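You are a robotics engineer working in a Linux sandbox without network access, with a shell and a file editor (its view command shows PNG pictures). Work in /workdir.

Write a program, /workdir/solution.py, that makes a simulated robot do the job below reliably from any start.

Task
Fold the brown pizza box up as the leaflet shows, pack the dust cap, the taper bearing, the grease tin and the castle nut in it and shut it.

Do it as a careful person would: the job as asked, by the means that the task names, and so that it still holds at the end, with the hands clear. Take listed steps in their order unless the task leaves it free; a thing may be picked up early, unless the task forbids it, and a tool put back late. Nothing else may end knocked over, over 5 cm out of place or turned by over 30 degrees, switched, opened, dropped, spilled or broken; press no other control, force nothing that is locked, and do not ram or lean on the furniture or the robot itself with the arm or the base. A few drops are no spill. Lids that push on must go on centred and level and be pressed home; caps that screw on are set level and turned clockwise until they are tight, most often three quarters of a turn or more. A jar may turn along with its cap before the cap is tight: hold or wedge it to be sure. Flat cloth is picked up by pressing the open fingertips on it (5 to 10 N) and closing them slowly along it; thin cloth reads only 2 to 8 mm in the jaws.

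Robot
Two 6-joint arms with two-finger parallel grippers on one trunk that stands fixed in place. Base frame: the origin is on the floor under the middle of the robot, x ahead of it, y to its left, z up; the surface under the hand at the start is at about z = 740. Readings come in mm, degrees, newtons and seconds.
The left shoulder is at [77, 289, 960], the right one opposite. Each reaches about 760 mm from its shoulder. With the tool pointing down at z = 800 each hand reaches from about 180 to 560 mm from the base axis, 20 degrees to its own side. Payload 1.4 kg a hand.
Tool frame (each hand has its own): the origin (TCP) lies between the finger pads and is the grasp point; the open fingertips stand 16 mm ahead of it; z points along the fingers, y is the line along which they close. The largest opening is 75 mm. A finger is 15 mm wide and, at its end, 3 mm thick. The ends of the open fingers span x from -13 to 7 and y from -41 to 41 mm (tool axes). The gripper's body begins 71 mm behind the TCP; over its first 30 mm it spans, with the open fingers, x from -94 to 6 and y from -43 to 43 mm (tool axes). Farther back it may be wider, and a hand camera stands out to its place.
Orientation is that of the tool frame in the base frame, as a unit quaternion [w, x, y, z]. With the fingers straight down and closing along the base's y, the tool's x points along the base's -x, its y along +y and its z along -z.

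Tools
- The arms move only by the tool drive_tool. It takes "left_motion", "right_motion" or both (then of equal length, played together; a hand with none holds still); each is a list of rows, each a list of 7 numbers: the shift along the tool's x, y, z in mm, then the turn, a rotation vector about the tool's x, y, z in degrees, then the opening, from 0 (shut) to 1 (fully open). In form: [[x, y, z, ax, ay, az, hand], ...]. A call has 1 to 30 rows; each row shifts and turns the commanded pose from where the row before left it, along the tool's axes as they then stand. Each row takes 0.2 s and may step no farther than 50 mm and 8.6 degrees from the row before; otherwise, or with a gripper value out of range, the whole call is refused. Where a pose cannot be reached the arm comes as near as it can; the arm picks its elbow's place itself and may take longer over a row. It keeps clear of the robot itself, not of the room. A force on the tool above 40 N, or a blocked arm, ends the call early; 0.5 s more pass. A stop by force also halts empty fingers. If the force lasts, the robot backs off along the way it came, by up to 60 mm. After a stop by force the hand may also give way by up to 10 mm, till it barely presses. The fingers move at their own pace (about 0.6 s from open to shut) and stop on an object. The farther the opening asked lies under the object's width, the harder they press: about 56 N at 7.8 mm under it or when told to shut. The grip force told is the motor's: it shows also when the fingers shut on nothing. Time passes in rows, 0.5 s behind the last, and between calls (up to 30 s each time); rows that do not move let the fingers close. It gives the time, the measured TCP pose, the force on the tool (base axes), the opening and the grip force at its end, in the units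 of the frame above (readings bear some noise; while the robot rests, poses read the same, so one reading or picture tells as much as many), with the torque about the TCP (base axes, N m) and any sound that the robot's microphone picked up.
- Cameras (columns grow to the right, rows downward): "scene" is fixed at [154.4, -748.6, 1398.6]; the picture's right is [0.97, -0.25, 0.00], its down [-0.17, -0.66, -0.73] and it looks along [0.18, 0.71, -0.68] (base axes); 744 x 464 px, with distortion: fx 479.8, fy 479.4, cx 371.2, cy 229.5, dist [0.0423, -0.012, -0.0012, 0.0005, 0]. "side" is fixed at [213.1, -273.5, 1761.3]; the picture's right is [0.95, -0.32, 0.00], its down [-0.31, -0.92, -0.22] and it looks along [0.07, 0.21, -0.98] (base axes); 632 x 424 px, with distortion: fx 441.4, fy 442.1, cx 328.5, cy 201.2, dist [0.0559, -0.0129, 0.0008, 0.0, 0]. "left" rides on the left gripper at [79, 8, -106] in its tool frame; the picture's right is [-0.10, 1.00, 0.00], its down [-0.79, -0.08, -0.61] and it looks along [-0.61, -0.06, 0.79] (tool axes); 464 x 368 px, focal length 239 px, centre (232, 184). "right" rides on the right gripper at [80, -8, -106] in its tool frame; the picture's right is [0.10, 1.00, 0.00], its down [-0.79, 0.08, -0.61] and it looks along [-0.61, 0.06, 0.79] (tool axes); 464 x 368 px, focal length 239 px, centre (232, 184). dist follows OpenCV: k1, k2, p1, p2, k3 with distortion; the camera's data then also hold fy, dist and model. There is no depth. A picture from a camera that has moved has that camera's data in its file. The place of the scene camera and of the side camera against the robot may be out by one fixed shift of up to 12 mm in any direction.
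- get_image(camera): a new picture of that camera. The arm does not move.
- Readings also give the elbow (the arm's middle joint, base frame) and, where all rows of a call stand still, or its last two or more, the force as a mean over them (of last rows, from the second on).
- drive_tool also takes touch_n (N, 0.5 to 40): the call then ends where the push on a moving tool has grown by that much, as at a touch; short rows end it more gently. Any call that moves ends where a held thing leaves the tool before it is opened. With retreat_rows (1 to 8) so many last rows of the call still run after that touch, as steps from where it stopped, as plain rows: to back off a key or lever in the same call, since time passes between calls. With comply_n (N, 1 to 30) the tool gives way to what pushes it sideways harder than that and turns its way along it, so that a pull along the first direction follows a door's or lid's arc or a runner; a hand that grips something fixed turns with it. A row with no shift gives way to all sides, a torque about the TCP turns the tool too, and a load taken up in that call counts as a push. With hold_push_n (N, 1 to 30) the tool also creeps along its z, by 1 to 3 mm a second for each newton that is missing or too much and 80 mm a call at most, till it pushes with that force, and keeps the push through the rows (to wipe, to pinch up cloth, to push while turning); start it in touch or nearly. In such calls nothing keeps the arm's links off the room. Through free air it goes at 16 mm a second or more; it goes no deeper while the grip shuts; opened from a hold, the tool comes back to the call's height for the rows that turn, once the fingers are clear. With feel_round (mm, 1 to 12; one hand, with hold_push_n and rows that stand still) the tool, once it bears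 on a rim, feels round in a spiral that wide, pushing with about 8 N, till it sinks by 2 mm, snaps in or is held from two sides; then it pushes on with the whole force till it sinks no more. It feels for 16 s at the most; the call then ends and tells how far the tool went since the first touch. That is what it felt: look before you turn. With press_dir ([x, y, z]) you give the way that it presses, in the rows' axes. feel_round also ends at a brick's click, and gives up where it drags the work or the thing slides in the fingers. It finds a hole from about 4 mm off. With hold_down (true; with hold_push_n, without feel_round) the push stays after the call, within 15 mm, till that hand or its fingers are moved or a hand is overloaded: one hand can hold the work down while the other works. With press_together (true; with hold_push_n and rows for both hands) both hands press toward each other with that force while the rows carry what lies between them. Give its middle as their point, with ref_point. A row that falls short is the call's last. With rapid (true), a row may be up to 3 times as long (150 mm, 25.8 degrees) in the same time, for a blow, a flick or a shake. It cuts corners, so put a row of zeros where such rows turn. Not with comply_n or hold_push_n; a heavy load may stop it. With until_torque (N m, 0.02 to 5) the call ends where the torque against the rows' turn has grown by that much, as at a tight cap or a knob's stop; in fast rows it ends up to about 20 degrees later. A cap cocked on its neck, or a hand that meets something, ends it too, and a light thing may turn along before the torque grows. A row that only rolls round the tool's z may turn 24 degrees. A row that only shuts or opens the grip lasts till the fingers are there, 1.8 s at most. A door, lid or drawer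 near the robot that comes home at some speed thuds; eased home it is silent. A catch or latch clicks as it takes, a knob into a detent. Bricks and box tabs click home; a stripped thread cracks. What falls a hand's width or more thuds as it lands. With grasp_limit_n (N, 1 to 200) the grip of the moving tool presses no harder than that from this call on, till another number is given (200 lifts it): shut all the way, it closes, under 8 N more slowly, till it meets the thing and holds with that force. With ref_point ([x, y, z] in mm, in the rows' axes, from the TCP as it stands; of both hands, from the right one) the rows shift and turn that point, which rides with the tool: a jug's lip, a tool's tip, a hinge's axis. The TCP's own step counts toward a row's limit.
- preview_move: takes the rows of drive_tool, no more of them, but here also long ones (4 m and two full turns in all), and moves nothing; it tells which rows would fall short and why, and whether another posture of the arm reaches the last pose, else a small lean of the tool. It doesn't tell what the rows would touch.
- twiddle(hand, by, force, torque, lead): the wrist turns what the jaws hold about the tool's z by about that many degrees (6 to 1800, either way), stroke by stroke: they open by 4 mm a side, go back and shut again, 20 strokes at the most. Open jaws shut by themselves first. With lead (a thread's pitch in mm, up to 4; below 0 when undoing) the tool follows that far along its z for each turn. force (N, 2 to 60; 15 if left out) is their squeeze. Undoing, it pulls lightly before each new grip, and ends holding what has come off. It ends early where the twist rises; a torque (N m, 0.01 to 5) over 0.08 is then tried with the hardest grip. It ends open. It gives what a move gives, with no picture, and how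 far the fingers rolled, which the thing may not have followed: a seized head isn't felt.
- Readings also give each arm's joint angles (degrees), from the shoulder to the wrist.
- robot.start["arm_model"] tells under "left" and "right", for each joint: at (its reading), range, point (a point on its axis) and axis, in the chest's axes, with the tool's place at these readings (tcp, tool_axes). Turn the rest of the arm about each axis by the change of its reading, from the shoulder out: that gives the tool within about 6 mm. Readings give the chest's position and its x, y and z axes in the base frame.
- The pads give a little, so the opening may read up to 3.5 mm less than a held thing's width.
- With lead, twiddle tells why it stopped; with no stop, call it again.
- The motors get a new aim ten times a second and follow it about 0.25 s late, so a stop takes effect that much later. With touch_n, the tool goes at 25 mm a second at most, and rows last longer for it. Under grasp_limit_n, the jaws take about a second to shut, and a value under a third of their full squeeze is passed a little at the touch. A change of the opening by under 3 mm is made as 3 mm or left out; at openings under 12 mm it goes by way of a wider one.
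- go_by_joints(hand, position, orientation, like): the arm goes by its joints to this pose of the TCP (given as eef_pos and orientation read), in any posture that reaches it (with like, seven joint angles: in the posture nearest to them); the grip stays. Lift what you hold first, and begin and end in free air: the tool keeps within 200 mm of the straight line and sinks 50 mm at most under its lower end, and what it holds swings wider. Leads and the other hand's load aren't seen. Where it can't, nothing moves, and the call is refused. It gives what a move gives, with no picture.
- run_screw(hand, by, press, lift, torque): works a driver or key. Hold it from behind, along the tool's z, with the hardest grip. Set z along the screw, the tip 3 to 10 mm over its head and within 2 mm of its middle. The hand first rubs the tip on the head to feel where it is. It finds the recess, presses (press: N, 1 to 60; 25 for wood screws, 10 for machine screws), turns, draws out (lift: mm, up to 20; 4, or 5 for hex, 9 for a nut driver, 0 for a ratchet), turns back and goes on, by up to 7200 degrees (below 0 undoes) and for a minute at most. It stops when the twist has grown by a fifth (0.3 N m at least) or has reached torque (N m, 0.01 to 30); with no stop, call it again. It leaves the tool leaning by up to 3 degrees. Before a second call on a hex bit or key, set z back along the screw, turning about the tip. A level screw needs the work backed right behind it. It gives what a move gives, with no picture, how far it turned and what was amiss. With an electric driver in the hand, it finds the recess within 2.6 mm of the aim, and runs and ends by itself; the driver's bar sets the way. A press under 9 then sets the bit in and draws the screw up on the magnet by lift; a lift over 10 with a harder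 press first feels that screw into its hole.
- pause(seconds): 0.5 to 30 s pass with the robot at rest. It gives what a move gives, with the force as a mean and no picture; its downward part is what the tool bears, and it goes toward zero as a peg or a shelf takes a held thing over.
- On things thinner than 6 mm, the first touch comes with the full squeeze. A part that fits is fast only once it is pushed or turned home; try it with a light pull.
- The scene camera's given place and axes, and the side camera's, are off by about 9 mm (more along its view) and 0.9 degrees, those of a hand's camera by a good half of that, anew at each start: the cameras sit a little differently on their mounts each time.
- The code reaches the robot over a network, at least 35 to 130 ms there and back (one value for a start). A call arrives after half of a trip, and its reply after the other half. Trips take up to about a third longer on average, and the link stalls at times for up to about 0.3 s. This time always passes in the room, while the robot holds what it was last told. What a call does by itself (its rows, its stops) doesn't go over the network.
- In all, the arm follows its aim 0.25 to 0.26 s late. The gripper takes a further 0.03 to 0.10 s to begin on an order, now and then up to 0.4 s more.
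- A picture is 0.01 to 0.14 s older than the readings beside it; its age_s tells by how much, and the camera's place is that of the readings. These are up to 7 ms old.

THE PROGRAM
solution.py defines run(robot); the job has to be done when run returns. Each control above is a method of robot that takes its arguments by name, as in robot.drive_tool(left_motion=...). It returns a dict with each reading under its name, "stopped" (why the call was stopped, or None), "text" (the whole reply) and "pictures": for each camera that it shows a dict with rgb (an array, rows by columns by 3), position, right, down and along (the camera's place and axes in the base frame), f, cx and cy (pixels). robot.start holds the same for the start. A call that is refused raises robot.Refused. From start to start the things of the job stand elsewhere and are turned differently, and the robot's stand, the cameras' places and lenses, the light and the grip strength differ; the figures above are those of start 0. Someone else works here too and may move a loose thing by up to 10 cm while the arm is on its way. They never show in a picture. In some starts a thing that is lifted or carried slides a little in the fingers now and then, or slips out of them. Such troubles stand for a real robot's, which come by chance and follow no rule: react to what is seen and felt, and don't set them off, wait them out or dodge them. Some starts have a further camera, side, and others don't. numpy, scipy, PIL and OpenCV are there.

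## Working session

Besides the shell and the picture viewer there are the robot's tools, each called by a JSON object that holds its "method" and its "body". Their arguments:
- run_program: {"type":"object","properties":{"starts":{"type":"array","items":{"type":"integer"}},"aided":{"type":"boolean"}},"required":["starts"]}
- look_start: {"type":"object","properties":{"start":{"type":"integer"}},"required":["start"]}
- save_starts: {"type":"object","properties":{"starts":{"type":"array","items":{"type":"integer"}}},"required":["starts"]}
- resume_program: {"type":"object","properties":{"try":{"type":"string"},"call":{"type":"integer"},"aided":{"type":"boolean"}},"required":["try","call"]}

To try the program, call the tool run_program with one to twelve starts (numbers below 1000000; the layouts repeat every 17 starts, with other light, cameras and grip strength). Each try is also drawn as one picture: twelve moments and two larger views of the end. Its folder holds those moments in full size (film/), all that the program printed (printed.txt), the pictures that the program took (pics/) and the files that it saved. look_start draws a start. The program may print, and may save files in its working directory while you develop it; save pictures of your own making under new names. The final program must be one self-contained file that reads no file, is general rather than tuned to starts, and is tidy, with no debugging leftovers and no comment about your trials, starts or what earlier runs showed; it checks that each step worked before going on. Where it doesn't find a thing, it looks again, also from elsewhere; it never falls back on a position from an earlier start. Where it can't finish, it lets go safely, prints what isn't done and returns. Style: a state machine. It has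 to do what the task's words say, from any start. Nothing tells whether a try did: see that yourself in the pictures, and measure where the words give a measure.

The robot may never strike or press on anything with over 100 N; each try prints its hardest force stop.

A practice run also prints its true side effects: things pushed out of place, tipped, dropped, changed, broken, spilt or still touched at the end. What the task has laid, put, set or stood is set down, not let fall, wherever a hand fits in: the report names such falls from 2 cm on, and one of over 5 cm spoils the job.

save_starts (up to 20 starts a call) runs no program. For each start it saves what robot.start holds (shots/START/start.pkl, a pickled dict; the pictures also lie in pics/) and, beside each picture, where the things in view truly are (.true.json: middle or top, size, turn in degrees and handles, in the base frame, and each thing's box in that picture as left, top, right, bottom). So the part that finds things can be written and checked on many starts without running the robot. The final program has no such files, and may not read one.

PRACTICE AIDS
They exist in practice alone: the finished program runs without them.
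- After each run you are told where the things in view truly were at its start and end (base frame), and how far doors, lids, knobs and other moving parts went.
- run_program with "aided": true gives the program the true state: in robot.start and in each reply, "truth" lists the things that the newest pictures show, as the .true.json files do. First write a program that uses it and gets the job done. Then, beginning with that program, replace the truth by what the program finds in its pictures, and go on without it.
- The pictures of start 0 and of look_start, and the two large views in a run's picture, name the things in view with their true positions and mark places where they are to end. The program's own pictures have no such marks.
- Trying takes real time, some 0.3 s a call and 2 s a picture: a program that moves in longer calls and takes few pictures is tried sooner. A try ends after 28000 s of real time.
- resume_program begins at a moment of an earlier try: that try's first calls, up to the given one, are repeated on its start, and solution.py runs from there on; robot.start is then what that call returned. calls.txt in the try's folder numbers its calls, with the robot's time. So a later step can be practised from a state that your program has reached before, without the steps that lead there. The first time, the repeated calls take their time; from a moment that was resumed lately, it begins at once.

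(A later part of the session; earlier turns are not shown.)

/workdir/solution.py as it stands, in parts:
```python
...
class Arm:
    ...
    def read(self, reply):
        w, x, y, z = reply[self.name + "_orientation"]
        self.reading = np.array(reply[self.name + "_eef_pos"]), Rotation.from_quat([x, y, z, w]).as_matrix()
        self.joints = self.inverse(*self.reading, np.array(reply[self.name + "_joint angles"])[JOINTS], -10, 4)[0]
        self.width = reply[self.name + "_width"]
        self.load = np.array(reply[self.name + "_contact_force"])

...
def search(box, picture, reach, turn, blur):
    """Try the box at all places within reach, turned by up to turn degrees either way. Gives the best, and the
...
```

View /tmp/sheet1.png

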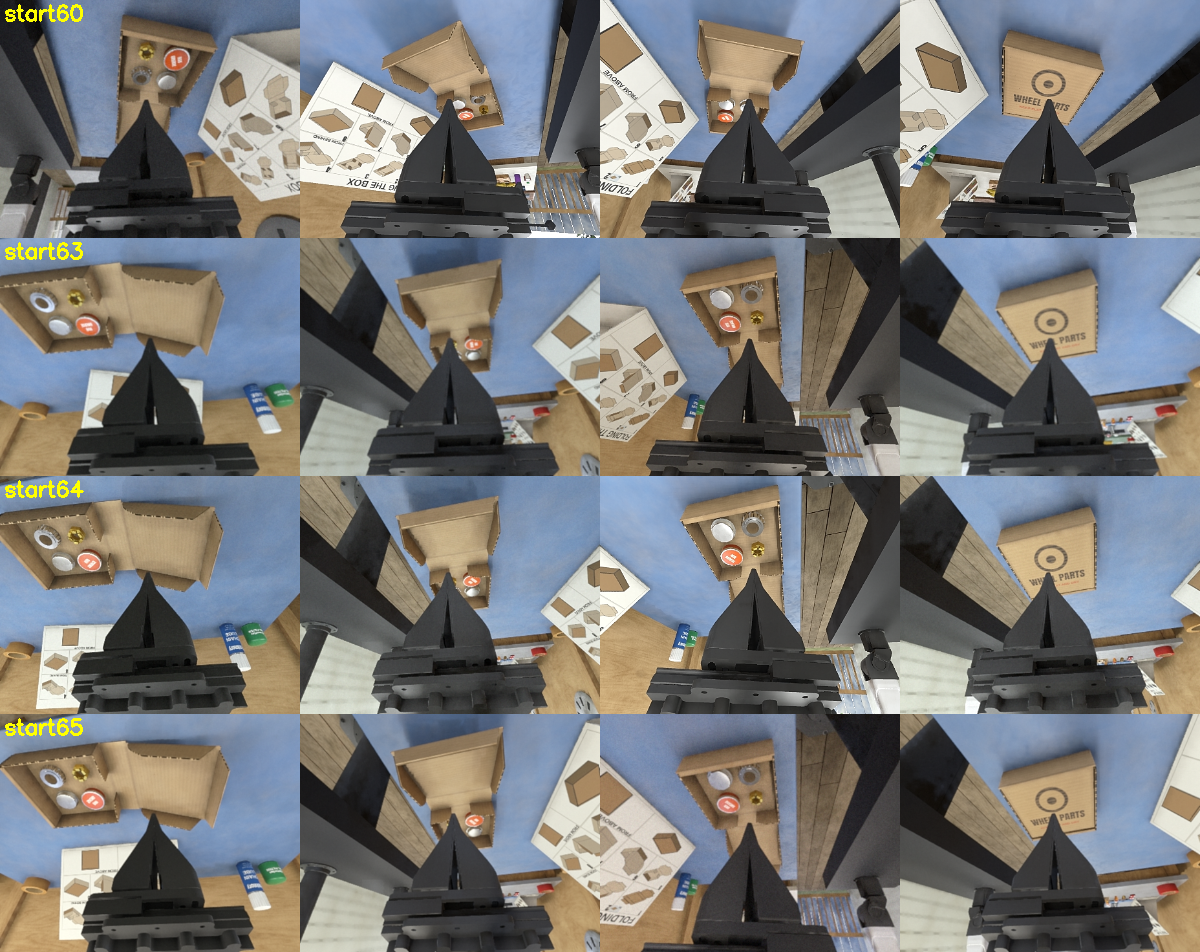

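View /tmp/s57.png

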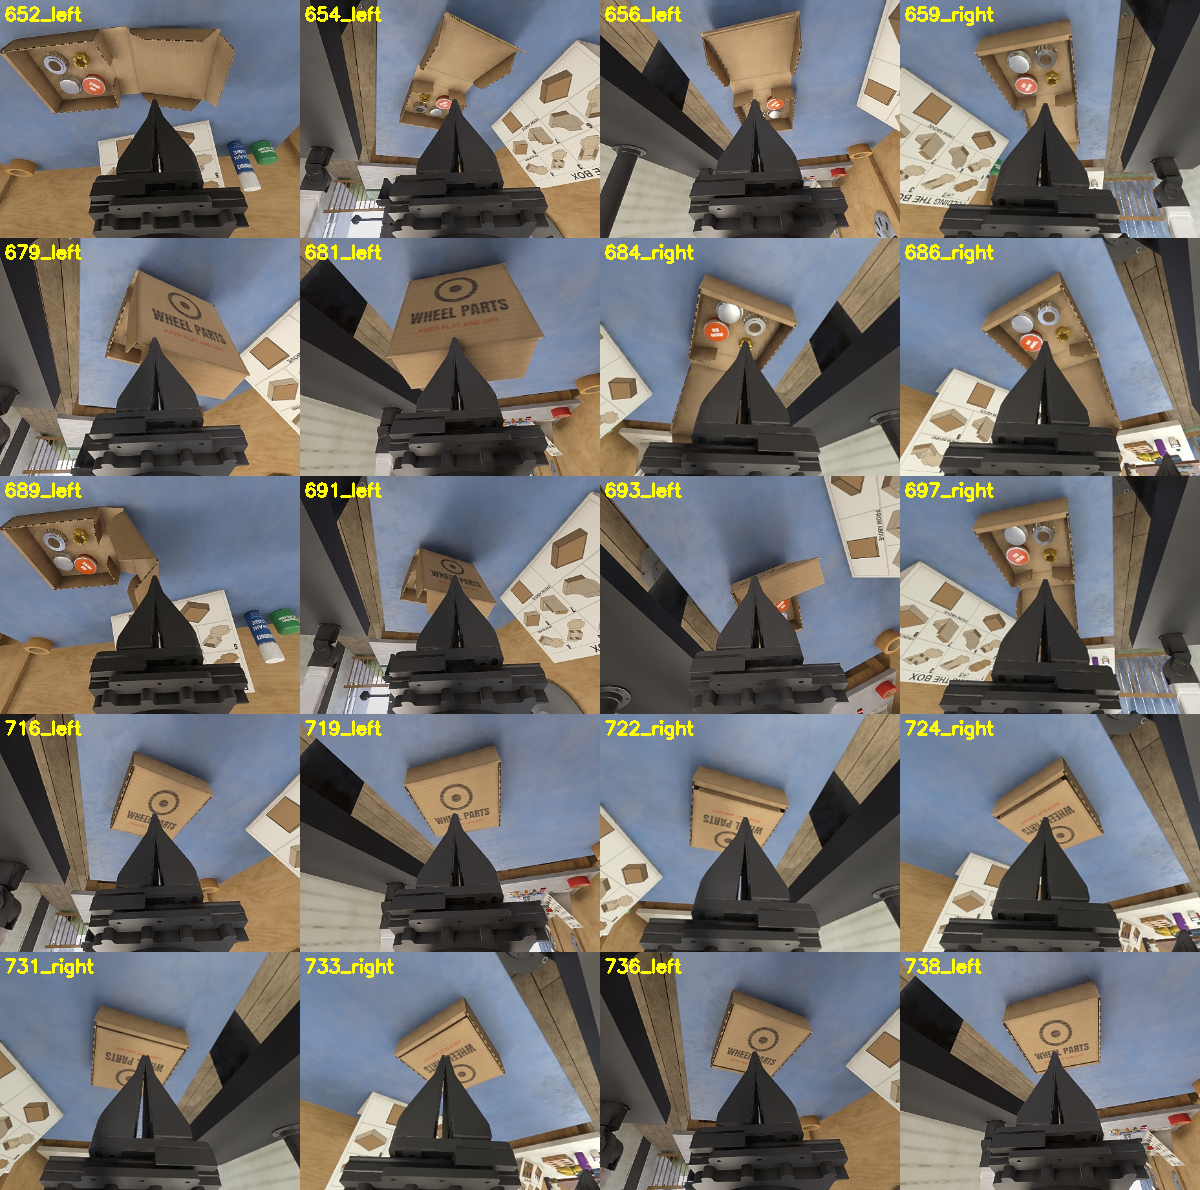

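```bash
cd /workdir; cmp solution.py w/built_098.py && echo same
python3 - <<'EOF'
import ast,re,collections
src=open('/workdir/solution.py').read(); T=ast.parse(src)
words=collections.Counter(re.findall(r'[A-Za-z_]\w*',src))
for n in ast.walk(T):
    if isinstance(n,(ast.FunctionDef,ast.ClassDef)) and words[n.name]<2 and not n.name.startswith('__'): print('unused def',n.name)
    if isinstance(n,ast.FunctionDef):
        st={x.id for x in ast.walk(n) if isinstance(x,ast.Name) and isinstance(x.ctx,ast.Store)}|{a.arg for a in n.args.args}
        ld={x.id for x in ast.walk(n) if isinstance(x,ast.Name) and isinstance(x.ctx,ast.Load)}
        u=st-ld-{'_','self'}
        if u: print('unused local',n.name,u)
for n in T.body:
    if isinstance(n,ast.Assign):
        for x in ast.walk(n.targets[0]):
            if isinstance(x,ast.Name) and words[x.id]<2: print('unused const',x.id)
at=collections.Counter((x.attr,type(x.ctx).__name__) for x in ast.walk(T) if isinstance(x,ast.Attribute))
print('write-only',[a for a,c in at if c=='Store' and (a,'Load') not in at])
print([l for l in src.split('\n') if re.search(r'\b(open\(|pickle|truth|import )',l)])
print([l.strip() for l in src.split('\n') if re.search(r'(#|""").*\b(start \d|trial|run \d|earlier run|debug|TODO)',l)])
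EOF
```

```text
same
unused local frame {'phase'}
write-only []
['import re', 'from collections import Counter', 'import numpy as np', 'import cv2', 'from scipy import ndimage', 'from scipy.spatial import cKDTree', 'from scipy.spatial.transform import Rotation']
[]
```

```bash
cd /workdir; cat w/shape.py; sed -n 175,305p w/room.py
```

```text
from core import *

# ----------------------------------------------------------------- the box
# Box frame: u runs across, away from the robot; v towards the lid; w up from the table.

CARD = 3.0


def halves(*points):
    """An outline that is the same on both sides of the middle line."""
    return [*points, *[(-u, v) for u, v in points[::-1]]]


def net():
    """The panels of the blank: name, parent, a point on the crease, the way the panel points from it, its outline."""
    inner = halves((81, -146.5), (78, -195), (62, -195), (60, -198), (32, -198), (30, -195))
    panels = [("base", None, (0, 0), (0, 0), halves((84, -89), (84, 89))),
              ("front", "base", (0, -89), (0, -1), halves((85.5, -89), (85.5, -140))),
              ("top", "front", (0, -140), (0, -1), halves((81, -140), (81, -146.5))),
              ("inner", "top", (0, -146.5), (0, -1), inner),
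              ("back", "base", (0, 89), (0, 1), halves((84, 89), (84, 140))),
              ("lid", "back", (0, 140), (0, 1), halves((79.5, 140), (79.5, 308))),
              ("flap", "lid", (0, 308), (0, 1), halves((75, 308), (63, 352)))]
    ear = [(87, 86), (133, 86), (133, 125), (123, 145), (87, 145)]
    wing = [(79.5, 143), (88, 146), (96.2, 153.5), (110.8, 171.7), (122.6, 194.5), (122.6, 286), (79.5, 302.7)]
    for s, side in ((-1, "near"), (1, "far")):
        panels.append((side, "base", (84 * s, 0), (s, 0), [(84 * s, -86), (135 * s, -86), (135 * s, 86), (84 * s, 86)]))
        for end, name in ((-1, "front"), (1, "back")):
            panels.append((f"{side} {name} ear", side, (0, 86 * end), (0, end), [(s * u, end * v) for u, v in ear]))
        panels.append((f"{side} wing", "lid", (79.5 * s, 0), (s, 0), [(s * u, v) for u, v in wing]))
    return panels


def net_map():
    """The number of the panel at each half millimetre of the flat blank, or -1."""
    chart = np.full((1200, 600), -1, np.int16)
    for number, panel in enumerate(NET):
        cv2.fillPoly(chart, [np.round(2 * (np.array(panel[4]) + MAP_CORNER)).astype(np.int32)], number)
    return chart


def net_rims():
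    """Points all round each panel: the panel's number, the point, the way along the rim and the way out."""
    rims = []
    for number, panel in enumerate(NET):
        outline = np.c_[panel[4], np.zeros(len(panel[4]))]
        sense = np.sign(np.cross(outline, np.roll(outline, -1, 0))[:, 2].sum())
        for a, b in zip(outline, np.roll(outline, -1, 0)):
            along = unit(b - a)
            rims += [(number, a + far * along, along, sense * np.cross(along, UP))
                     for far in np.arange(4, norm(b - a) - 3.9, 4.0)]
    return [np.array(column) for column in zip(*rims)]


def carried_by(name):
    """The numbers of a panel and of all that hang on it."""
    return [PANELS.index(name), *[number for panel in NET if panel[1] == name for number in carried_by(panel[0])]]


NET = net()
PANELS = [panel[0] for panel in NET]
RESTS = {name: (-80 if "ear" in name else -10, 96 if name in ("back", "lid") else 115) for name in PANELS}
MAP_CORNER = vec(150, 220)
NET_MAP = net_map()
RIM_PANEL, RIM_POINT, RIM_ALONG, RIM_OUT = net_rims()
RIM_CUT = NET_MAP[tuple(np.round(2 * ((RIM_POINT + RIM_OUT)[:, :2] + MAP_CORNER)).astype(int).T[::-1])] < 0
FACE_CELLS = np.argwhere(NET_MAP[::20, ::20] >= 0) * 20
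FACE_PANEL, FACE_POINT = NET_MAP[tuple(FACE_CELLS.T)], np.c_[FACE_CELLS[:, ::-1] / 2 - MAP_CORNER, 0 * FACE_CELLS[:, 0]]


class Box:
    """Where the box lies, and how far each crease is bent. With flip -1 the lid points to the robot's right."""

    def __init__(self, x, y, yaw, flip, angles=()):
        self.centre, self.yaw, self.flip = vec(x, y, TABLE), yaw, flip
        self.angles = {**dict.fromkeys(PANELS[1:], 0.0), **dict(angles)}

    def changed(self, changes):
        """A copy with amounts added to any of x, y, yaw and the creases' angles."""
        more = lambda name: changes.get(name, 0.0)
        return Box(self.centre[0] + more("x"), self.centre[1] + more("y"), self.yaw + more("yaw"), self.flip,
                   {name: angle + more(name) for name, angle in self.angles.items()})

    def towards(self, other, share):
        """A copy that is moved by a share of the way to where the other lies."""
        x, y, _ = share * (other.centre - self.centre)
        return self.changed({"x": x, "y": y, "yaw": share * (other.yaw - self.yaw)})

    def basis(self):
        return rotation(UP * self.yaw) * vec(1, self.flip, 1)

    def direction(self, d):
        return self.basis() @ np.array(d, float)

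    def point(self, p):
        return self.centre + self.direction(p)

    def local(self, points):
        return (points - self.centre) @ self.basis()

    def contains(self, place, margin=0.0):
        """Whether a place lies over the floor, by this margin."""
        return bool((np.abs(self.local(place)[:2]) < 84 - margin).all())

    def frames(self):
        """For each panel the matrix and the shift that carry the flat blank's middle plane into the room."""
        turns, shifts = [self.basis()], [self.centre + UP * CARD / 2]
        for name, parent, crease, outward, _ in NET[1:]:
            turn, shift, crease = turns[PANELS.index(parent)], shifts[PANELS.index(parent)], vec(*crease, 0)
            fold = rotation(vec(outward[1], -outward[0], 0) * self.angles[name])
            turns.append(turn @ fold)
            shifts.append(shift + turn @ (crease - fold @ crease))
        return np.array(turns), np.array(shifts)

    def place(self, panels, points):
        """Where points of the flat blank are in the room."""
        turns, shifts = self.frames()
        return np.einsum("nij,nj->ni", turns[panels], points) + shifts[panels]

    def cloud(self, but=()):
        """Points all over the card, but for the named panels."""
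        numbers, flat = np.r_[RIM_PANEL, FACE_PANEL], np.r_[RIM_POINT, FACE_POINT]
        return self.place(numbers, flat)[~np.isin(numbers, [PANELS.index(name) for name in but])]

    def hit(self, eye, rays):
        """After how many of their lengths rays from the eye first meet the card."""
        first = np.full(len(rays), np.inf)
        for number, (turn, shift) in enumerate(zip(*self.frames())):
            start, heading = (eye - shift) @ turn, rays @ turn
            for face in (-CARD / 2, 0, CARD / 2):
                far = (face - start[2]) / np.where(np.abs(heading[:, 2]) < 1e-6, 1e-6, heading[:, 2])
                cell = np.round(2 * (start[:2] + far[:, None] * heading[:, :2] + MAP_CORNER))
                u, v = np.clip(cell, 0, (599, 1199)).astype(int).T
                first = np.where((NET_MAP[v, u] == number) & (far > 0), np.minimum(first, far), first)
        return first

    def rims(self, eye):
        """The rims as seen from the eye: their outermost points on the flat blank and in the room, and the way
        that leads outward across the line of sight."""
        turns, shifts = (part[RIM_PANEL] for part in self.frames())
        carry = lambda vectors: np.einsum("nij,nj->ni", turns, vectors)
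        middle = carry(RIM_POINT) + shifts
        across = np.cross(middle - eye, carry(RIM_ALONG))
        across *= (np.sign((across * carry(RIM_OUT)).sum(1)) / (np.linalg.norm(across, axis=1) + 1e-9))[:, None]
        face = np.sign((across * turns[:, :, 2]).sum(1))[:, None] * CARD / 2
        return RIM_POINT + face * UP, middle + face * turns[:, :, 2], across

    def outline(self, eye, clear=5.0):
        """The rims that stand against the background, with so many mm clear of card beside them."""
        flat, points, across = self.rims(eye)
        keep = np.ones(len(points), bool)
        for gap in (0.7, clear / 2, clear):
            keep[keep] = np.isinf(self.hit(eye, (points + gap * across - eye)[keep]))
        return RIM_PANEL[keep], flat[keep], points[keep], across[keep]

    def cut_edges(self, eye, panels):
        """The cut edges of these panels that stand free of the table and are not hidden from the eye."""
        keep = RIM_CUT & np.isin(RIM_PANEL, panels)
        points = self.place(RIM_PANEL[keep], RIM_POINT[keep])
        shown = (points[:, 2] > TABLE + 12) & (self.hit(eye, points - eye) > 0.98)
        keep[keep] = shown
        return RIM_PANEL[keep], RIM_POINT[keep], points[shown], self.rims(eye)[2][keep]
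            if np.isfinite(lens.sample(lens.tone, lens.project(self.box.outline(lens.eye)[2])[None])).sum() > 130:
                ways.append(way)
            if len(ways) == count:
                break
        return sorted(ways, key=lambda way: way.turn[1, 0] * arm.side)

    def calibrate(self, count, margin):
        """Show each camera the flat blank from several poses; the first arm looks again last, in case the blank was
        moved meanwhile."""
        first, second = self.body.arms
        self.park()
        self.calibration.begin(self.box)
        added = []
        for arm, views in ((first, count - 2), (second, count), (first, 2)):
            for way in self.varied_views(arm, views, margin):
                added.append(self.calibration.add(arm, self.picture_from(arm, way)))
                self.box = self.calibration.places[-1].changed({})
                for each in self.body.arms:
                    each.aim = Way(*each.true_pose(each.aim_joints), each.aim.grip)
            self.park(arm)
        good = self.calibration.solve()[len(self.calibration.views) - sum(added):] < 3
        agreed = good.sum() >= max(1.4 * count, 0.85 * len(good)) and any(added[-2:]) and good[-1]
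        if not agreed:
            self.calibration.forget()
        self.expect(agreed, "the views of the blank do not agree")
        self.measured = True

    def survey(self, views):
        """Pictures of the table from both hands."""
        pictures = []
        for arm in self.body.arms:
            pictures += [self.view(arm, vec(to_x, arm.side * to_y, TABLE),
                                   (vec(x, arm.side * y, TABLE + 370), vec(-1, arm.side * heading, 0)))
                         for x, y, to_x, to_y, heading in views]
            self.park(arm)
        return pictures

    def things(self, pictures, low=(130, -640), high=(780, 640)):
        return gather([spot for picture in pictures for spot in spot_parts(picture, self.box, low, high)])

    def find_parts(self):
        """Find the four parts, the table's near edge, and what stands at its back."""
        pictures = []
        for views in (SURVEY, SECOND_SURVEY):
            pictures += self.survey(views)
            things, parts = self.things(pictures), {}
            for colour in set(PARTS.values()):
                names = [name for name in PARTS if PARTS[name] == colour]
                alike = sorted([thing for thing in things if thing[0] == colour][:len(names)], key=lambda thing: thing[2])
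                parts.update({name: thing[1] for name, thing in zip(names, alike)})
            if len(parts) == len(PARTS):
                self.parts = parts
                return self.map_table(pictures)
        raise Trouble("not all four parts are to be seen")

    def map_table(self, pictures):
        points = grid((90, -720), (900, 720), 6, TABLE)
        bare = np.any([np.abs(picture.sample(picture.tone, picture.plan_view(points, 2))) < TABLE_TONE
                       for picture in pictures], 0)
        first = (bare.mean(1) > 0.3).argmax()
        bare |= cKDTree(self.box.cloud()).query(points)[0] < 16
        bare |= cKDTree(list(self.parts.values())).query(points)[0] < 54
        bare = ndimage.binary_closing(bare, iterations=2)
        bare[:first] = False
        feet = points[first + 40 + bare[first + 40:].argmin(0), 0, 0]
        inside, broad = np.abs(points[0, :, 1]) < 600, ndimage.grey_closing(feet, 45)
        narrow = inside & (feet < broad - 20)
        self.edge, self.not_table = points[first, 0, 0] + 8, cKDTree(points[~bare])
        self.wall = np.vstack([wall_points(points[0, inside, 1], broad[inside], 0.33, 270),
                               *wall_points(points[0, narrow, 1], feet[narrow], 0, 150)])
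        rim = np.c_[np.minimum(feet[inside] - 15, 700), points[0, inside, 1:]]
        self.table = np.vstack([rim, rim[::-1] * vec(0, 1, 1) + vec(self.edge + 10, 0, 0)])

    def sight_part(self, name, pictures, reach):
        """Tells whether the pictures show the part within reach of where it was, and notes its place."""
        was, others = self.parts[name], [place for other, place in self.parts.items() if other != name]
        low, high = np.maximum(was[:2] - reach, (self.edge - 60, -700)), np.minimum(was[:2] + reach, (800, 700))
        for colour, place, _ in self.things(pictures, low, high):
            likely = colour == PARTS[name] or norm(place - was) < 25 or self.box.contains(place, 10)
            if likely and all(norm(place - other) > 35 for other in others):
                self.parts[name] = place
                return True
        return False

    def worked(self, angles=()):
        """Note the angles at which creases should be left; they and the box's place are to be measured again."""
        self.doubts = {**{name: self.box.angles[name] for name in angles}, **self.doubts}
        self.box.angles.update(angles)
        self.measured = False

    def box_views(self):
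        """For each view: the arm, the camera's place, and the place it faces."""
        raised = self.box.angles["back"] + self.box.angles["lid"]
        if 3 < raised < 160:
            along_lid = vec(130, 30) + 400 * slope(np.clip(raised + 3, 44, 66))
            return [(self.rear, (-190, 200, 320), (0, 200, 80)), (self.rear, (-130, 410, 320), (0, 190, 80)),
                    (self.rear, (20, *along_lid), (0, 200, 90)), (self.front, (-80, -220, 300), (0, 40, 30))]
        return [(self.front, (40, -240, 280), (0, -50, 20)), (self.front, (-130, -200, 290), (0, -50, 20)),
                (self.rear, (-110, 220, 290), (0, 20, 20)), (self.rear, (40, 240, 270), (0, 0, 20))]

    def look(self):
        """Measure where the box lies and how far its creases are bent."""
        for _ in range(3):
            if self.measured:
                return
            pictures = [self.picture(arm) for arm in self.body.arms if arm.holds]
            free = sorted((arm for arm in self.body.arms if not arm.holds), key=self.resting)
            for other in free[1:]:
                self.park(other)
            for arm in free:
                pictures += [self.view(arm, self.at(*target), (self.at(*eye), self.at(*eye[:2]) - self.at(*target[:2])))
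                             for hand, eye, target in self.box_views() if hand is arm]
                self.park(arm)
            self.measure(pictures)
        self.expect(self.measured, "the box is not as expected")

    def measure(self, pictures):
        self.pictures, sighting = pictures, Sighting(pictures, self.table)
        box = sighting.measure(self.box, self.doubts, self.locked)
        if sighting.share(box) < 0.85:
            found = max((search(self.box, picture, 130, 40, 10) for picture in pictures), key=lambda found: found[1])[0]
            box = max(box, sighting.measure(found, self.doubts, self.locked), key=sighting.share)
        self.measured = sighting.share(box) > 0.8 and norm(box.centre - self.box.centre) < 45
        self.box = box
        if self.measured:
            self.doubts = {}
        else:
            self.worked({name: angle for name, angle in box.angles.items() if name not in self.locked})
```

```bash
cd /workdir; cat w/sight.py
```

```text
from shape import *

# ------------------------------------------------------------------- sight

TABLE_TONE, CARD_TONE = 0.27, 0.68  # on a scale from 0, the table's blue, to 1, the card's brown


def descend(misses, spreads, scale, start=None, rounds=2):
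    """The changes, of the given prior spreads, that make the misses small; a miss far beyond scale counts little.
    Also gives the information matrix and the misses that remain."""
    x = np.zeros(len(spreads)) if start is None else start
    for _ in range(rounds):
        left = misses(x)
        rates = np.array([(misses(x + 0.01 * step) - left) / 0.01 for step in np.eye(len(x))]).T
        for _ in range(8):
            weighted = rates.T / (1 + (left / scale) ** 2)
            information = weighted @ rates + np.diag(spreads ** -2.0)
            step = -np.linalg.solve(information, weighted @ left + x / spreads ** 2)
            x, left = x + step, left + rates @ step
    return x, information, left


class Picture:
    """A picture, with the place and the axes of the camera that took it."""

    def __init__(self, shot, arm=None):
        self.eye, self.turn = arm.camera(arm.joints) if arm else camera_pose(shot)
        self.focal, self.middle = vec(shot["f"], shot.get("fy", shot["f"])), vec(shot["cx"], shot["cy"])
        self.distortion = shot.get("dist", (0.0,) * 5)
        logs = np.log(cv2.GaussianBlur(shot["rgb"].astype(np.float32), (0, 0), 0.7) + 8)
        self.light, warmth = logs.mean(2), logs[..., 0] - logs[..., 2]
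        bluish = logs[(warmth < -0.13) & (self.light > 4.2)]
        red, green, blue = np.median(bluish - bluish[:, 2:], 0) if len(bluish) > 3000 else np.float32([-0.33, -0.18, 0])
        self.tone = (warmth - (red - blue)) / 0.72
        self.red = logs[..., 0] - logs[..., 1] - (red - green) + 0.45 * (red - blue)
        smooth = cv2.GaussianBlur(self.light, (0, 0), 0.7)
        self.busy = np.hypot(cv2.Sobel(smooth, -1, 1, 0), cv2.Sobel(smooth, -1, 0, 1)) / 8
        self.lines = cv2.GaussianBlur(np.minimum(self.busy, 0.12), (0, 0), 1.0) / 0.12
        self.open = np.ones(warmth.shape, np.float32)
        if arm:
            hand = arm.now
            for hull in (*both_fingers(FINGER_HULL, hand.grip), PALM_HULL):
                corners = cv2.convexHull(self.project(hand.tip - GIVE + hull @ hand.turn.T).astype(np.int32))
                cv2.polylines(cv2.fillPoly(self.open, [corners], 0), [corners], True, 0, 15)

    def project(self, points, nudge=np.zeros(6)):
        """Pixels of points, as if the camera were shifted and turned by nudge along its own axes."""
        seen = ((points - self.eye) @ self.turn - nudge[:3]) @ rotation(nudge[3:])
        depth = np.maximum(seen[..., 2], 0.4 * np.abs(seen[..., :2]).max(-1) + 1e-6)
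        x, y = seen[..., 0] / depth, seen[..., 1] / depth
        k1, k2, p1, p2, k3 = self.distortion
        square = np.minimum(x * x + y * y, 1.5)
        gain = 1 + square * (k1 + square * (k2 + square * k3))
        bent = (x * gain + 2 * p1 * x * y + p2 * (square + 2 * x * x), y * gain + 2 * p2 * x * y + p1 * (square + 2 * y * y))
        return np.stack(bent, -1) * self.focal + self.middle

    def hide(self, balls):
        """Leave out what these balls cover."""
        depths = (balls[:, :3] - self.eye) @ self.turn[:, 2]
        for pixel, depth, radius in zip(self.project(balls[:, :3]), depths, balls[:, 3]):
            if depth > 60:
                cv2.circle(self.open, tuple(map(int, pixel)), int(self.focal[0] * (radius + 12) / depth), 0, -1)

    def cover(self, outlines):
        """The pixels that flat shapes cover."""
        mask = np.zeros(self.tone.shape, np.uint8)
        for outline in outlines:
            cv2.fillPoly(mask, [np.round(8 * self.project(outline)).astype(np.int32)], 1, shift=3)
        return mask

    def nudge(self, nudge):
        self.eye, self.turn = self.eye + self.turn @ nudge[:3], self.turn @ rotation(nudge[3:])

    def sample(self, layer, pixels):
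        """A layer's values at a table of pixels; NaN outside the picture and on the camera's own gripper."""
        if not pixels.size:
            return np.zeros(pixels.shape[:2])
        pixels = pixels.astype(np.float32)
        values, shown = (cv2.remap(image, pixels, None, cv2.INTER_LINEAR) for image in (layer, self.open))
        return np.where(shown > 0.99, values, np.nan)

    def plan_view(self, points, slant):
        """The pixels of a table of points; those seen at more than this slant are put outside the picture."""
        rays = points - self.eye
        steep = np.hypot(rays[..., 0], rays[..., 1]) < -slant * rays[..., 2]
        return np.where(steep[..., None], self.project(points), -9.0)

    def profiles(self, layer, points, across, offsets):
        """A layer's values across rims, with the rims' pixels and normals."""
        pixels = self.project(points)
        normals = self.project(points + across) - pixels
        along = self.project(points + np.cross(across, points - self.eye) / 200) - pixels
        along /= np.linalg.norm(along, axis=1, keepdims=True) + 1e-9
        normals -= along * (normals * along).sum(1, keepdims=True)
        normals /= np.linalg.norm(normals, axis=1, keepdims=True) + 1e-9
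        return self.sample(layer, pixels[:, None] + offsets[:, None] * normals[:, None]), pixels, normals

    def match(self, box, window, panels):
        """Look across the rims of these panels, window pixels each way: for the step from card to table along the
        outline, and for a line along cut edges. Gives the rims where one is found, its pixels and normals, and how
        many rims lie in the picture."""
        offsets, found, shown = np.arange(-window - 3, window + 3.1, 0.25), [], 0
        nearness = np.exp(-(offsets[12:-12] / window) ** 2 / 3)
        for against_table in (True, False) if window < 5 else (True,):
            rims = box.outline(self.eye, max(5.0, window / 2)) if against_table else box.cut_edges(self.eye, panels)
            numbers, flat, points, across = (column[np.isin(rims[0], panels)] for column in rims)
            values, pixels, normals = self.profiles(self.tone, points, across, offsets)
            if against_table:
                crossed = (values[:, :-24] > CARD_TONE) & (values[:, 24:] < TABLE_TONE)
                signs = np.where(crossed, values[:, 8:-16] - values[:, 16:-8], 0)
                shown = int(np.isfinite(values[:, len(offsets) // 2]).sum())
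            else:
                lines = self.profiles(self.lines, points, across, offsets)[0]
                signs = (lines[:, 12:-12] - np.maximum(lines[:, :-24], lines[:, 24:])) * (values > CARD_TONE).all(1)[:, None]
            signs = np.nan_to_num(signs) * nearness
            marks = pixels + offsets[signs.argmax(1) + 12, None] * normals
            found.append([column[signs.max(1) > 0.12] for column in (numbers, flat, marks, normals)])
        return [np.concatenate(column) for column in zip(*found)], shown


def search(box, picture, reach, turn, blur):
    """Try the box at all places within reach, turned by up to turn degrees either way. Gives the best, and the
    share of its outline that then has card blur mm inside it and table blur mm outside."""
    _, _, points, across = box.outline(picture.eye, 2 * blur)
    pairs = np.array([points - blur * across, points + blur * across])[:, ::1 + len(points) // 110] - box.centre
    steps = np.arange(-(reach // blur), reach // blur + 0.5) * blur
    shifts = np.stack(np.meshgrid(steps, steps, 0.0), -1).reshape(-1, 1, 3)
    kind = (picture.tone > CARD_TONE).astype(np.float32) - (picture.tone < TABLE_TONE)
    best = -1.0, {}
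    for yaw in np.linspace(-turn, turn, 1 + 2 * int(np.ceil(4 * turn / blur))):
        inside, outside = (np.nan_to_num(picture.sample(kind, picture.project(box.centre + shifts + side)))
                           for side in pairs @ rotation(UP * yaw).T)
        scores = ((inside > 0.5) & (outside < -0.5)).mean(1) - 0.5 * (inside < -0.5).mean(1)
        x, y, _ = shifts[scores.argmax(), 0]
        best = max(best, (scores.max(), {"x": x, "y": y, "yaw": yaw}), key=lambda found: found[0])
    return box.changed(best[1]), best[0]


def fit(box, pictures, spreads, wobble, windows, panels=range(len(NET))):
    """Lay the box's outline on the pictures by changing what spreads names, and each camera's pose by about
    wobble (mm, degrees). Gives the box, the cameras' nudges, the information matrix, and the share and the number
    of the outline's points that fit."""
    names, count = list(spreads), len(spreads)
    priors = np.r_[list(spreads.values()), np.tile(np.repeat(wobble, 3), len(pictures))]
    x, eyes = np.zeros(len(priors)), [(picture.eye, picture.turn) for picture in pictures]
    changed = lambda x: box.changed(dict(zip(names, x)))

    def misses(x):
        return np.concatenate([
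            ((picture.project(changed(x).place(numbers, flat), nudge) - marks) * normals).sum(1)
            for picture, nudge, ((numbers, flat, marks, normals), _) in zip(pictures, x[count:].reshape(-1, 6), matches)])

    for window in windows:
        matches = []
        for picture, nudge, eye in zip(pictures, x[count:].reshape(-1, 6), eyes):
            picture.nudge(nudge)
            matches.append(picture.match(changed(x), window, panels))
            picture.eye, picture.turn = eye
        x, information, left = descend(misses, priors, max(0.6, window / 6), x, rounds=1)
    share = (np.abs(left) < 1.2).sum() / max(1, sum(shown for _, shown in matches))
    return changed(x), x[count:].reshape(-1, 6), information, share, int((np.abs(left) < 1.2).sum())


def spot_blank(pictures, flip):
    """The flat blank's likeliest place, how well it shows there, and how many points of its outline fit closely."""
    box, score = max((search(Box(410, 0, 0, flip), picture, 240, 90, 20) for picture in pictures), key=lambda found: found[1])
    fits = [fit(search(box, picture, 60, 10, 12)[0], [picture], {}, (30, 5), (20, 12, 6, 3, 2)) for picture in pictures]
    return box, score, sum(count for *_, count in fits)


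class Sighting:
    """Pictures of the half-folded box. table is the outline of what is sure to be bare table."""

    def __init__(self, pictures, table):
        self.pictures = pictures
        self.grounds = [picture.open * ((picture.tone > CARD_TONE) * picture.cover([table]).astype(np.float32)
                                        - (picture.tone < TABLE_TONE)) for picture in pictures]

    def score(self, box, panels):
        """How well the box agrees with the pictures: in the card and table that it covers, and in the lines along
        the cut edges of these panels."""
        outlines = [np.c_[panel[4], np.zeros(len(panel[4]))] @ turn.T + shift for panel, turn, shift in zip(NET, *box.frames())]
        score = 0.0
        for picture, ground in zip(self.pictures, self.grounds):
            lines = picture.sample(picture.lines, picture.project(box.cut_edges(picture.eye, panels)[2])[None])
            score += np.nansum(lines - 0.3) + (ground * picture.cover(outlines)).sum() / 12
        return score

    def sweep(self, box, moves, steps):
        """The best of the boxes whose creases are turned by one of the steps times moves."""
        panels = [number for name in moves for number in carried_by(name)]
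        trials = [(box.changed({name: step * share for name, share in moves.items()}), step) for step in steps]
        trials = [(trial, step) for trial, step in trials
                  if not step or all(RESTS[name][0] <= trial.angles[name] <= RESTS[name][1] for name in moves)]
        return max(trials, key=lambda trial: self.score(trial[0], panels) - min((trial[1] / 10) ** 2, 4 + abs(trial[1]) / 40))[0]

    def settle(self, box, doubts):
        for steps in (np.arange(-132, 133, 4.0), np.arange(-6, 6.1, 1.5)):
            for name, parent, *_ in (panel for panel in NET if panel[0] in doubts):
                box = self.sweep(box, {name: 1}, steps)
                if parent in doubts and " " not in name:
                    box = self.sweep(box, {parent: 1, name: -1.25 if name == "lid" else -1}, steps)
        return box

    def measure(self, box, doubts, locked):
        """The box as the pictures show it. The creases in doubts may be anywhere, most likely as in box or as doubts
        has them from before; those in locked are as in box."""
        loose = [number for name in doubts for number in carried_by(name)]
        place, leaves = {"x": 15, "y": 15, "yaw": 4}, {name: box.angles[name] for name in doubts if len(carried_by(name)) == 1}
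        box = fit(box, self.pictures, place, (1, 0.25), (18, 10, 5), np.setdiff1d(range(len(NET)), loose))[0]
        starts = [box.changed({name: share * (before - box.angles[name]) for name, before in doubts.items()})
                  for share in ((0, 0.5, 1) if len(doubts) > 1 else (0,))]
        box = max(enumerate(self.settle(start, doubts) for start in starts),
                  key=lambda found: self.score(found[1], loose) - 3 * found[0])[1]
        spreads = {name: 4.0 if name in doubts else 1.5 for name in PANELS[1:] if name not in locked}
        box = fit(box, self.pictures, {**place, **spreads}, (1, 0.25), (8, 4, 2.5))[0]
        if leaves:
            box = self.settle(box.changed({name: angle - box.angles[name] for name, angle in leaves.items()}), leaves)
            box = fit(box, self.pictures, {**place, **spreads}, (1, 0.25), (4, 2.5))[0]
        return box

    def share(self, box):
        """How much of the box's outline the pictures bear out."""
        right = wrong = 0
        for picture, ground in zip(self.pictures, self.grounds):
            inside, outside = picture.profiles(ground, *box.outline(picture.eye, 8)[2:], vec(-3, 3))[0].T
            right += ((inside > -0.5) & (outside < -0.5)).sum()
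            wrong += ((inside < -0.5) | (outside > 0.5)).sum()
        return right / (right + wrong + 10)


class Calibration:
    """Finds the errors of both arms' readings from their cameras' views of the flat blank."""

    SPREADS = vec(1, 1.5, 1.5, 4, 3, 3, 14, 8, 6, 1, 1, 1, 6, 6, 6, 0.6, 0.6, 0.6)
    SCATTER = np.diag(np.repeat([0.4, 0.12], 3) ** 2)

    def __init__(self, arms):
        self.arms, self.views, self.places = arms, [], []

    def begin(self, box):
        """The blank lies somewhere new."""
        self.places.append(box)

    def forget(self):
        """Drop the views of the blank's last place."""
        self.places.pop()
        self.views = [view for view in self.views if view["place"] < len(self.places)]
        self.solve()

    def add(self, arm, picture):
        box = self.places[-1]
        for reach in (0, 72):
            found = search(box, picture, reach, 10, 12)[0] if reach else box
            _, nudges, information, share, count = fit(found, [picture], {}, (30, 5), (20, 12, 6, 3, 2))
            if share > 0.55 and count > 60:
                picture.nudge(nudges[0])
                weight = np.linalg.cholesky(np.linalg.inv(4 * np.linalg.inv(information) + self.SCATTER)).T
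                self.views.append(dict(arm=arm, joints=arm.joints, place=len(self.places) - 1, weight=weight,
                                       eye=found.local(picture.eye), turn=found.basis().T @ picture.turn))
                self.solve()
                return True
        return False

    def solve(self):
        """Gives how badly each view fits, in units of its own scatter."""
        def unpack(x):
            moves = [dict(zip(("x", "y", "yaw"), move)) for move in x[36:].reshape(-1, 3)]
            return dict(zip(self.arms, x[:36].reshape(2, 18))), [box.changed(move) for box, move in zip(self.places, moves)]

        def misses(x):
            (errors, places), rows = unpack(x), [np.zeros(0)]
            for view in self.views:
                (eye, turn), box = view["arm"].camera(view["joints"], errors[view["arm"]]), places[view["place"]]
                shift, twist = (box.local(eye) - view["eye"]) @ view["turn"], view["turn"].T @ box.basis().T @ turn
                rows.append(view["weight"] @ np.r_[shift, rotvec(twist)])
            return np.concatenate(rows)

        spreads = np.r_[self.SPREADS, self.SPREADS, np.tile((60, 60, 10), len(self.places))]
        x = np.r_[self.arms[0].errors, self.arms[1].errors, np.zeros(3 * len(self.places))]
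        for scale in (40, 2.5):
            x, _, left = descend(misses, spreads, scale, x, rounds=1)
        errors, self.places = unpack(x)
        for arm in self.arms:
            arm.errors = errors[arm]
        return np.sqrt((left.reshape(-1, 6) ** 2).mean(1))


def grid(low, high, step, height):
    return np.stack(np.meshgrid(np.arange(low[0], high[0], step), np.arange(low[1], high[1], step), float(height),
                                indexing="ij"), -1)[:, :, 0]


def disc(outer, inner=-1.0):
    """A filter that averages over a disc or a ring."""
    span = np.arange(-int(outer), int(outer) + 1)
    shape = (np.hypot(span[:, None], span) <= outer) & (np.hypot(span[:, None], span) > inner)
    return (shape / shape.sum()).astype(np.float32)


def oddness(picture, box, points):
    """For a table of points: how unlike bare table or card each looks, whether it is seen at all, and the layers
    of tone, redness and busyness."""
    pixels = picture.plan_view(points, 1.3)
    layers = [picture.sample(layer, pixels) for layer in (picture.tone, picture.red, picture.busy)]
    (tone, red, busy), coarse = layers, points[::2, ::2] - picture.eye
    boxed = np.isfinite(box.hit(picture.eye, coarse.reshape(-1, 3))).reshape(coarse.shape[:2]).astype(np.uint8)
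    boxed = cv2.resize(cv2.dilate(boxed, None), tone.shape[::-1]) > 0
    plain = (tone < TABLE_TONE) | (boxed & (tone > CARD_TONE) & (tone < 1.75) & (red < 0.24))
    seen = np.isfinite(tone).astype(np.float32)
    return np.nan_to_num(np.maximum(~plain, np.clip((busy - 0.03) / 0.04, 0, 1))).astype(np.float32) * seen, seen, layers


def filled(picture, box, place):
    """How much of a small patch about a place something covers."""
    odd, seen, _ = oddness(picture, box, grid(place - 12, place + 13, 2.0, TABLE + 16))
    return odd.sum() / (seen.sum() + 20)


def spot_parts(picture, box, low, high):
    """The small round things between two corners that stand out from the table or the card, also right beside
    something bulky. For each a row: x, y, how clearly it shows, and its tone, its redness and how busy its surface is."""
    points = grid(low, high, 2.0, TABLE + 10)
    odd, seen, layers = oddness(picture, box, points)
    mean = lambda layer, shape: cv2.filter2D(layer, -1, shape, borderType=cv2.BORDER_CONSTANT)
    bulky = (mean(np.float32(mean(seen - odd, disc(20)) < 0.002), disc(21)) > 1e-4) * seen
    odd, scores = odd * (1 - bulky), []
    for radius, bore in ((8, -1), (13, -1), (13, 5)):
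        inside, around = disc(radius, bore), disc(radius + 9, radius + 4)
        score = mean(odd, inside) - mean(1.2 * odd + 0.4 * bulky, around) / (mean(seen, around) + 1e-3)
        scores.append(score * (mean(seen, disc(radius + 5)) > 0.99) * (mean(seen, around) > 0.75))
    best, found = np.max(scores, 0), []
    while best.max() > 0.5:
        cell = np.unravel_index(best.argmax(), best.shape)
        big, middle = max(scores[1][cell], scores[2][cell]) > scores[0][cell] - 0.1, points[cell]
        for _ in range(3):
            apart = np.linalg.norm(points - middle, axis=2)
            weight = odd * (apart < (36 if big else 26))
            middle = np.einsum("ij,ijk->k", weight, points) / weight.sum()
        steepness = (picture.eye - middle)[2] / norm(picture.eye - middle)
        found.append([*middle[:2], best[cell] * steepness ** 4, *(np.nanmean(layer[apart < 16]) for layer in layers)])
        best[(apart < 40) | (best == best[cell])] = 0
    return found


def gather(spots):
    """Join the spots that several views show at one place. Gives each thing's colour, its place, and how busy
    its surface is; the best seen comes first."""
    groups, things = [], []
    for spot in sorted(map(np.array, spots), key=lambda spot: -spot[2]):
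        group = next((group for group in groups if norm(group[0][:2] - spot[:2]) < 30), None)
        group.append(spot) if group else groups.append([spot])
    for group in sorted(map(np.array, groups), key=lambda group: -group[:, 2].sum()):
        x, y, _, tone, red, busy = np.average(group, 0, group[:, 2])
        colour = "red" if red > 0.08 + 0.12 * tone else "brass" if tone > 0.72 else "steel"
        things.append((colour, vec(x, y, TABLE), busy))
    return things
```

```bash
cd /workdir; cmp solution.py w/built_098.py && echo "solution.py is the tested build"
for d in runs/098_start* runs/099_start*; do cmp -s $d/solution.py solution.py && s=same || s=DIFFERENT; echo "$d $s: $(tr '\n' '|' < $d/printed.txt | sed 's/; the commanded pose is now the measured one//g' | cut -c1-220)"; done
grep -c -E "sys\.path|/workdir|pickle|truth|self\.trace" solution.py; tail -4 solution.py
```

```text
solution.py is the tested build
runs/098_start50 same: The box is folded, packed and shut.|
runs/098_start52 same: The box is folded, packed and shut.|
runs/098_start53 same: packing: the dust cap is not in the jaws|The box is folded, packed and shut.|
runs/098_start54 same: The box is folded, packed and shut.|
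runs/098_start55 same: clearing: the dust cap is not in the jaws|packing: stopped in row 2 (right hand): the held thing left the tool|The box is folded, packed and shut.|
runs/098_start59 same: The box is folded, packed and shut.|
runs/098_start61 same: clearing: the castle nut is not in the jaws|The box is folded, packed and shut.|
runs/098_start62 same: The box is folded, packed and shut.|
runs/099_start51 same: The box is folded, packed and shut.|
runs/099_start56 same: The box is folded, packed and shut.|
runs/099_start57 same: The box is folded, packed and shut.|
runs/099_start58 same: packing: stopped in row 5 (left hand): the held thing left the tool|The box is folded, packed and shut.|
runs/099_start60 same: packing: stopped in row 5 (right hand): the held thing left the tool|packing: stopped in row 6 (right hand): the held thing left the tool|The box is folded, packed and shut.|
runs/099_start63 same: The box is folded, packed and shut.|
runs/099_start64 same: The box is folded, packed and shut.|
runs/099_start65 same: The box is folded, packed and shut.|
runs/099_start66 same: The box is folded, packed and shut.|
0


def run(robot):
    Job(robot).run()
```

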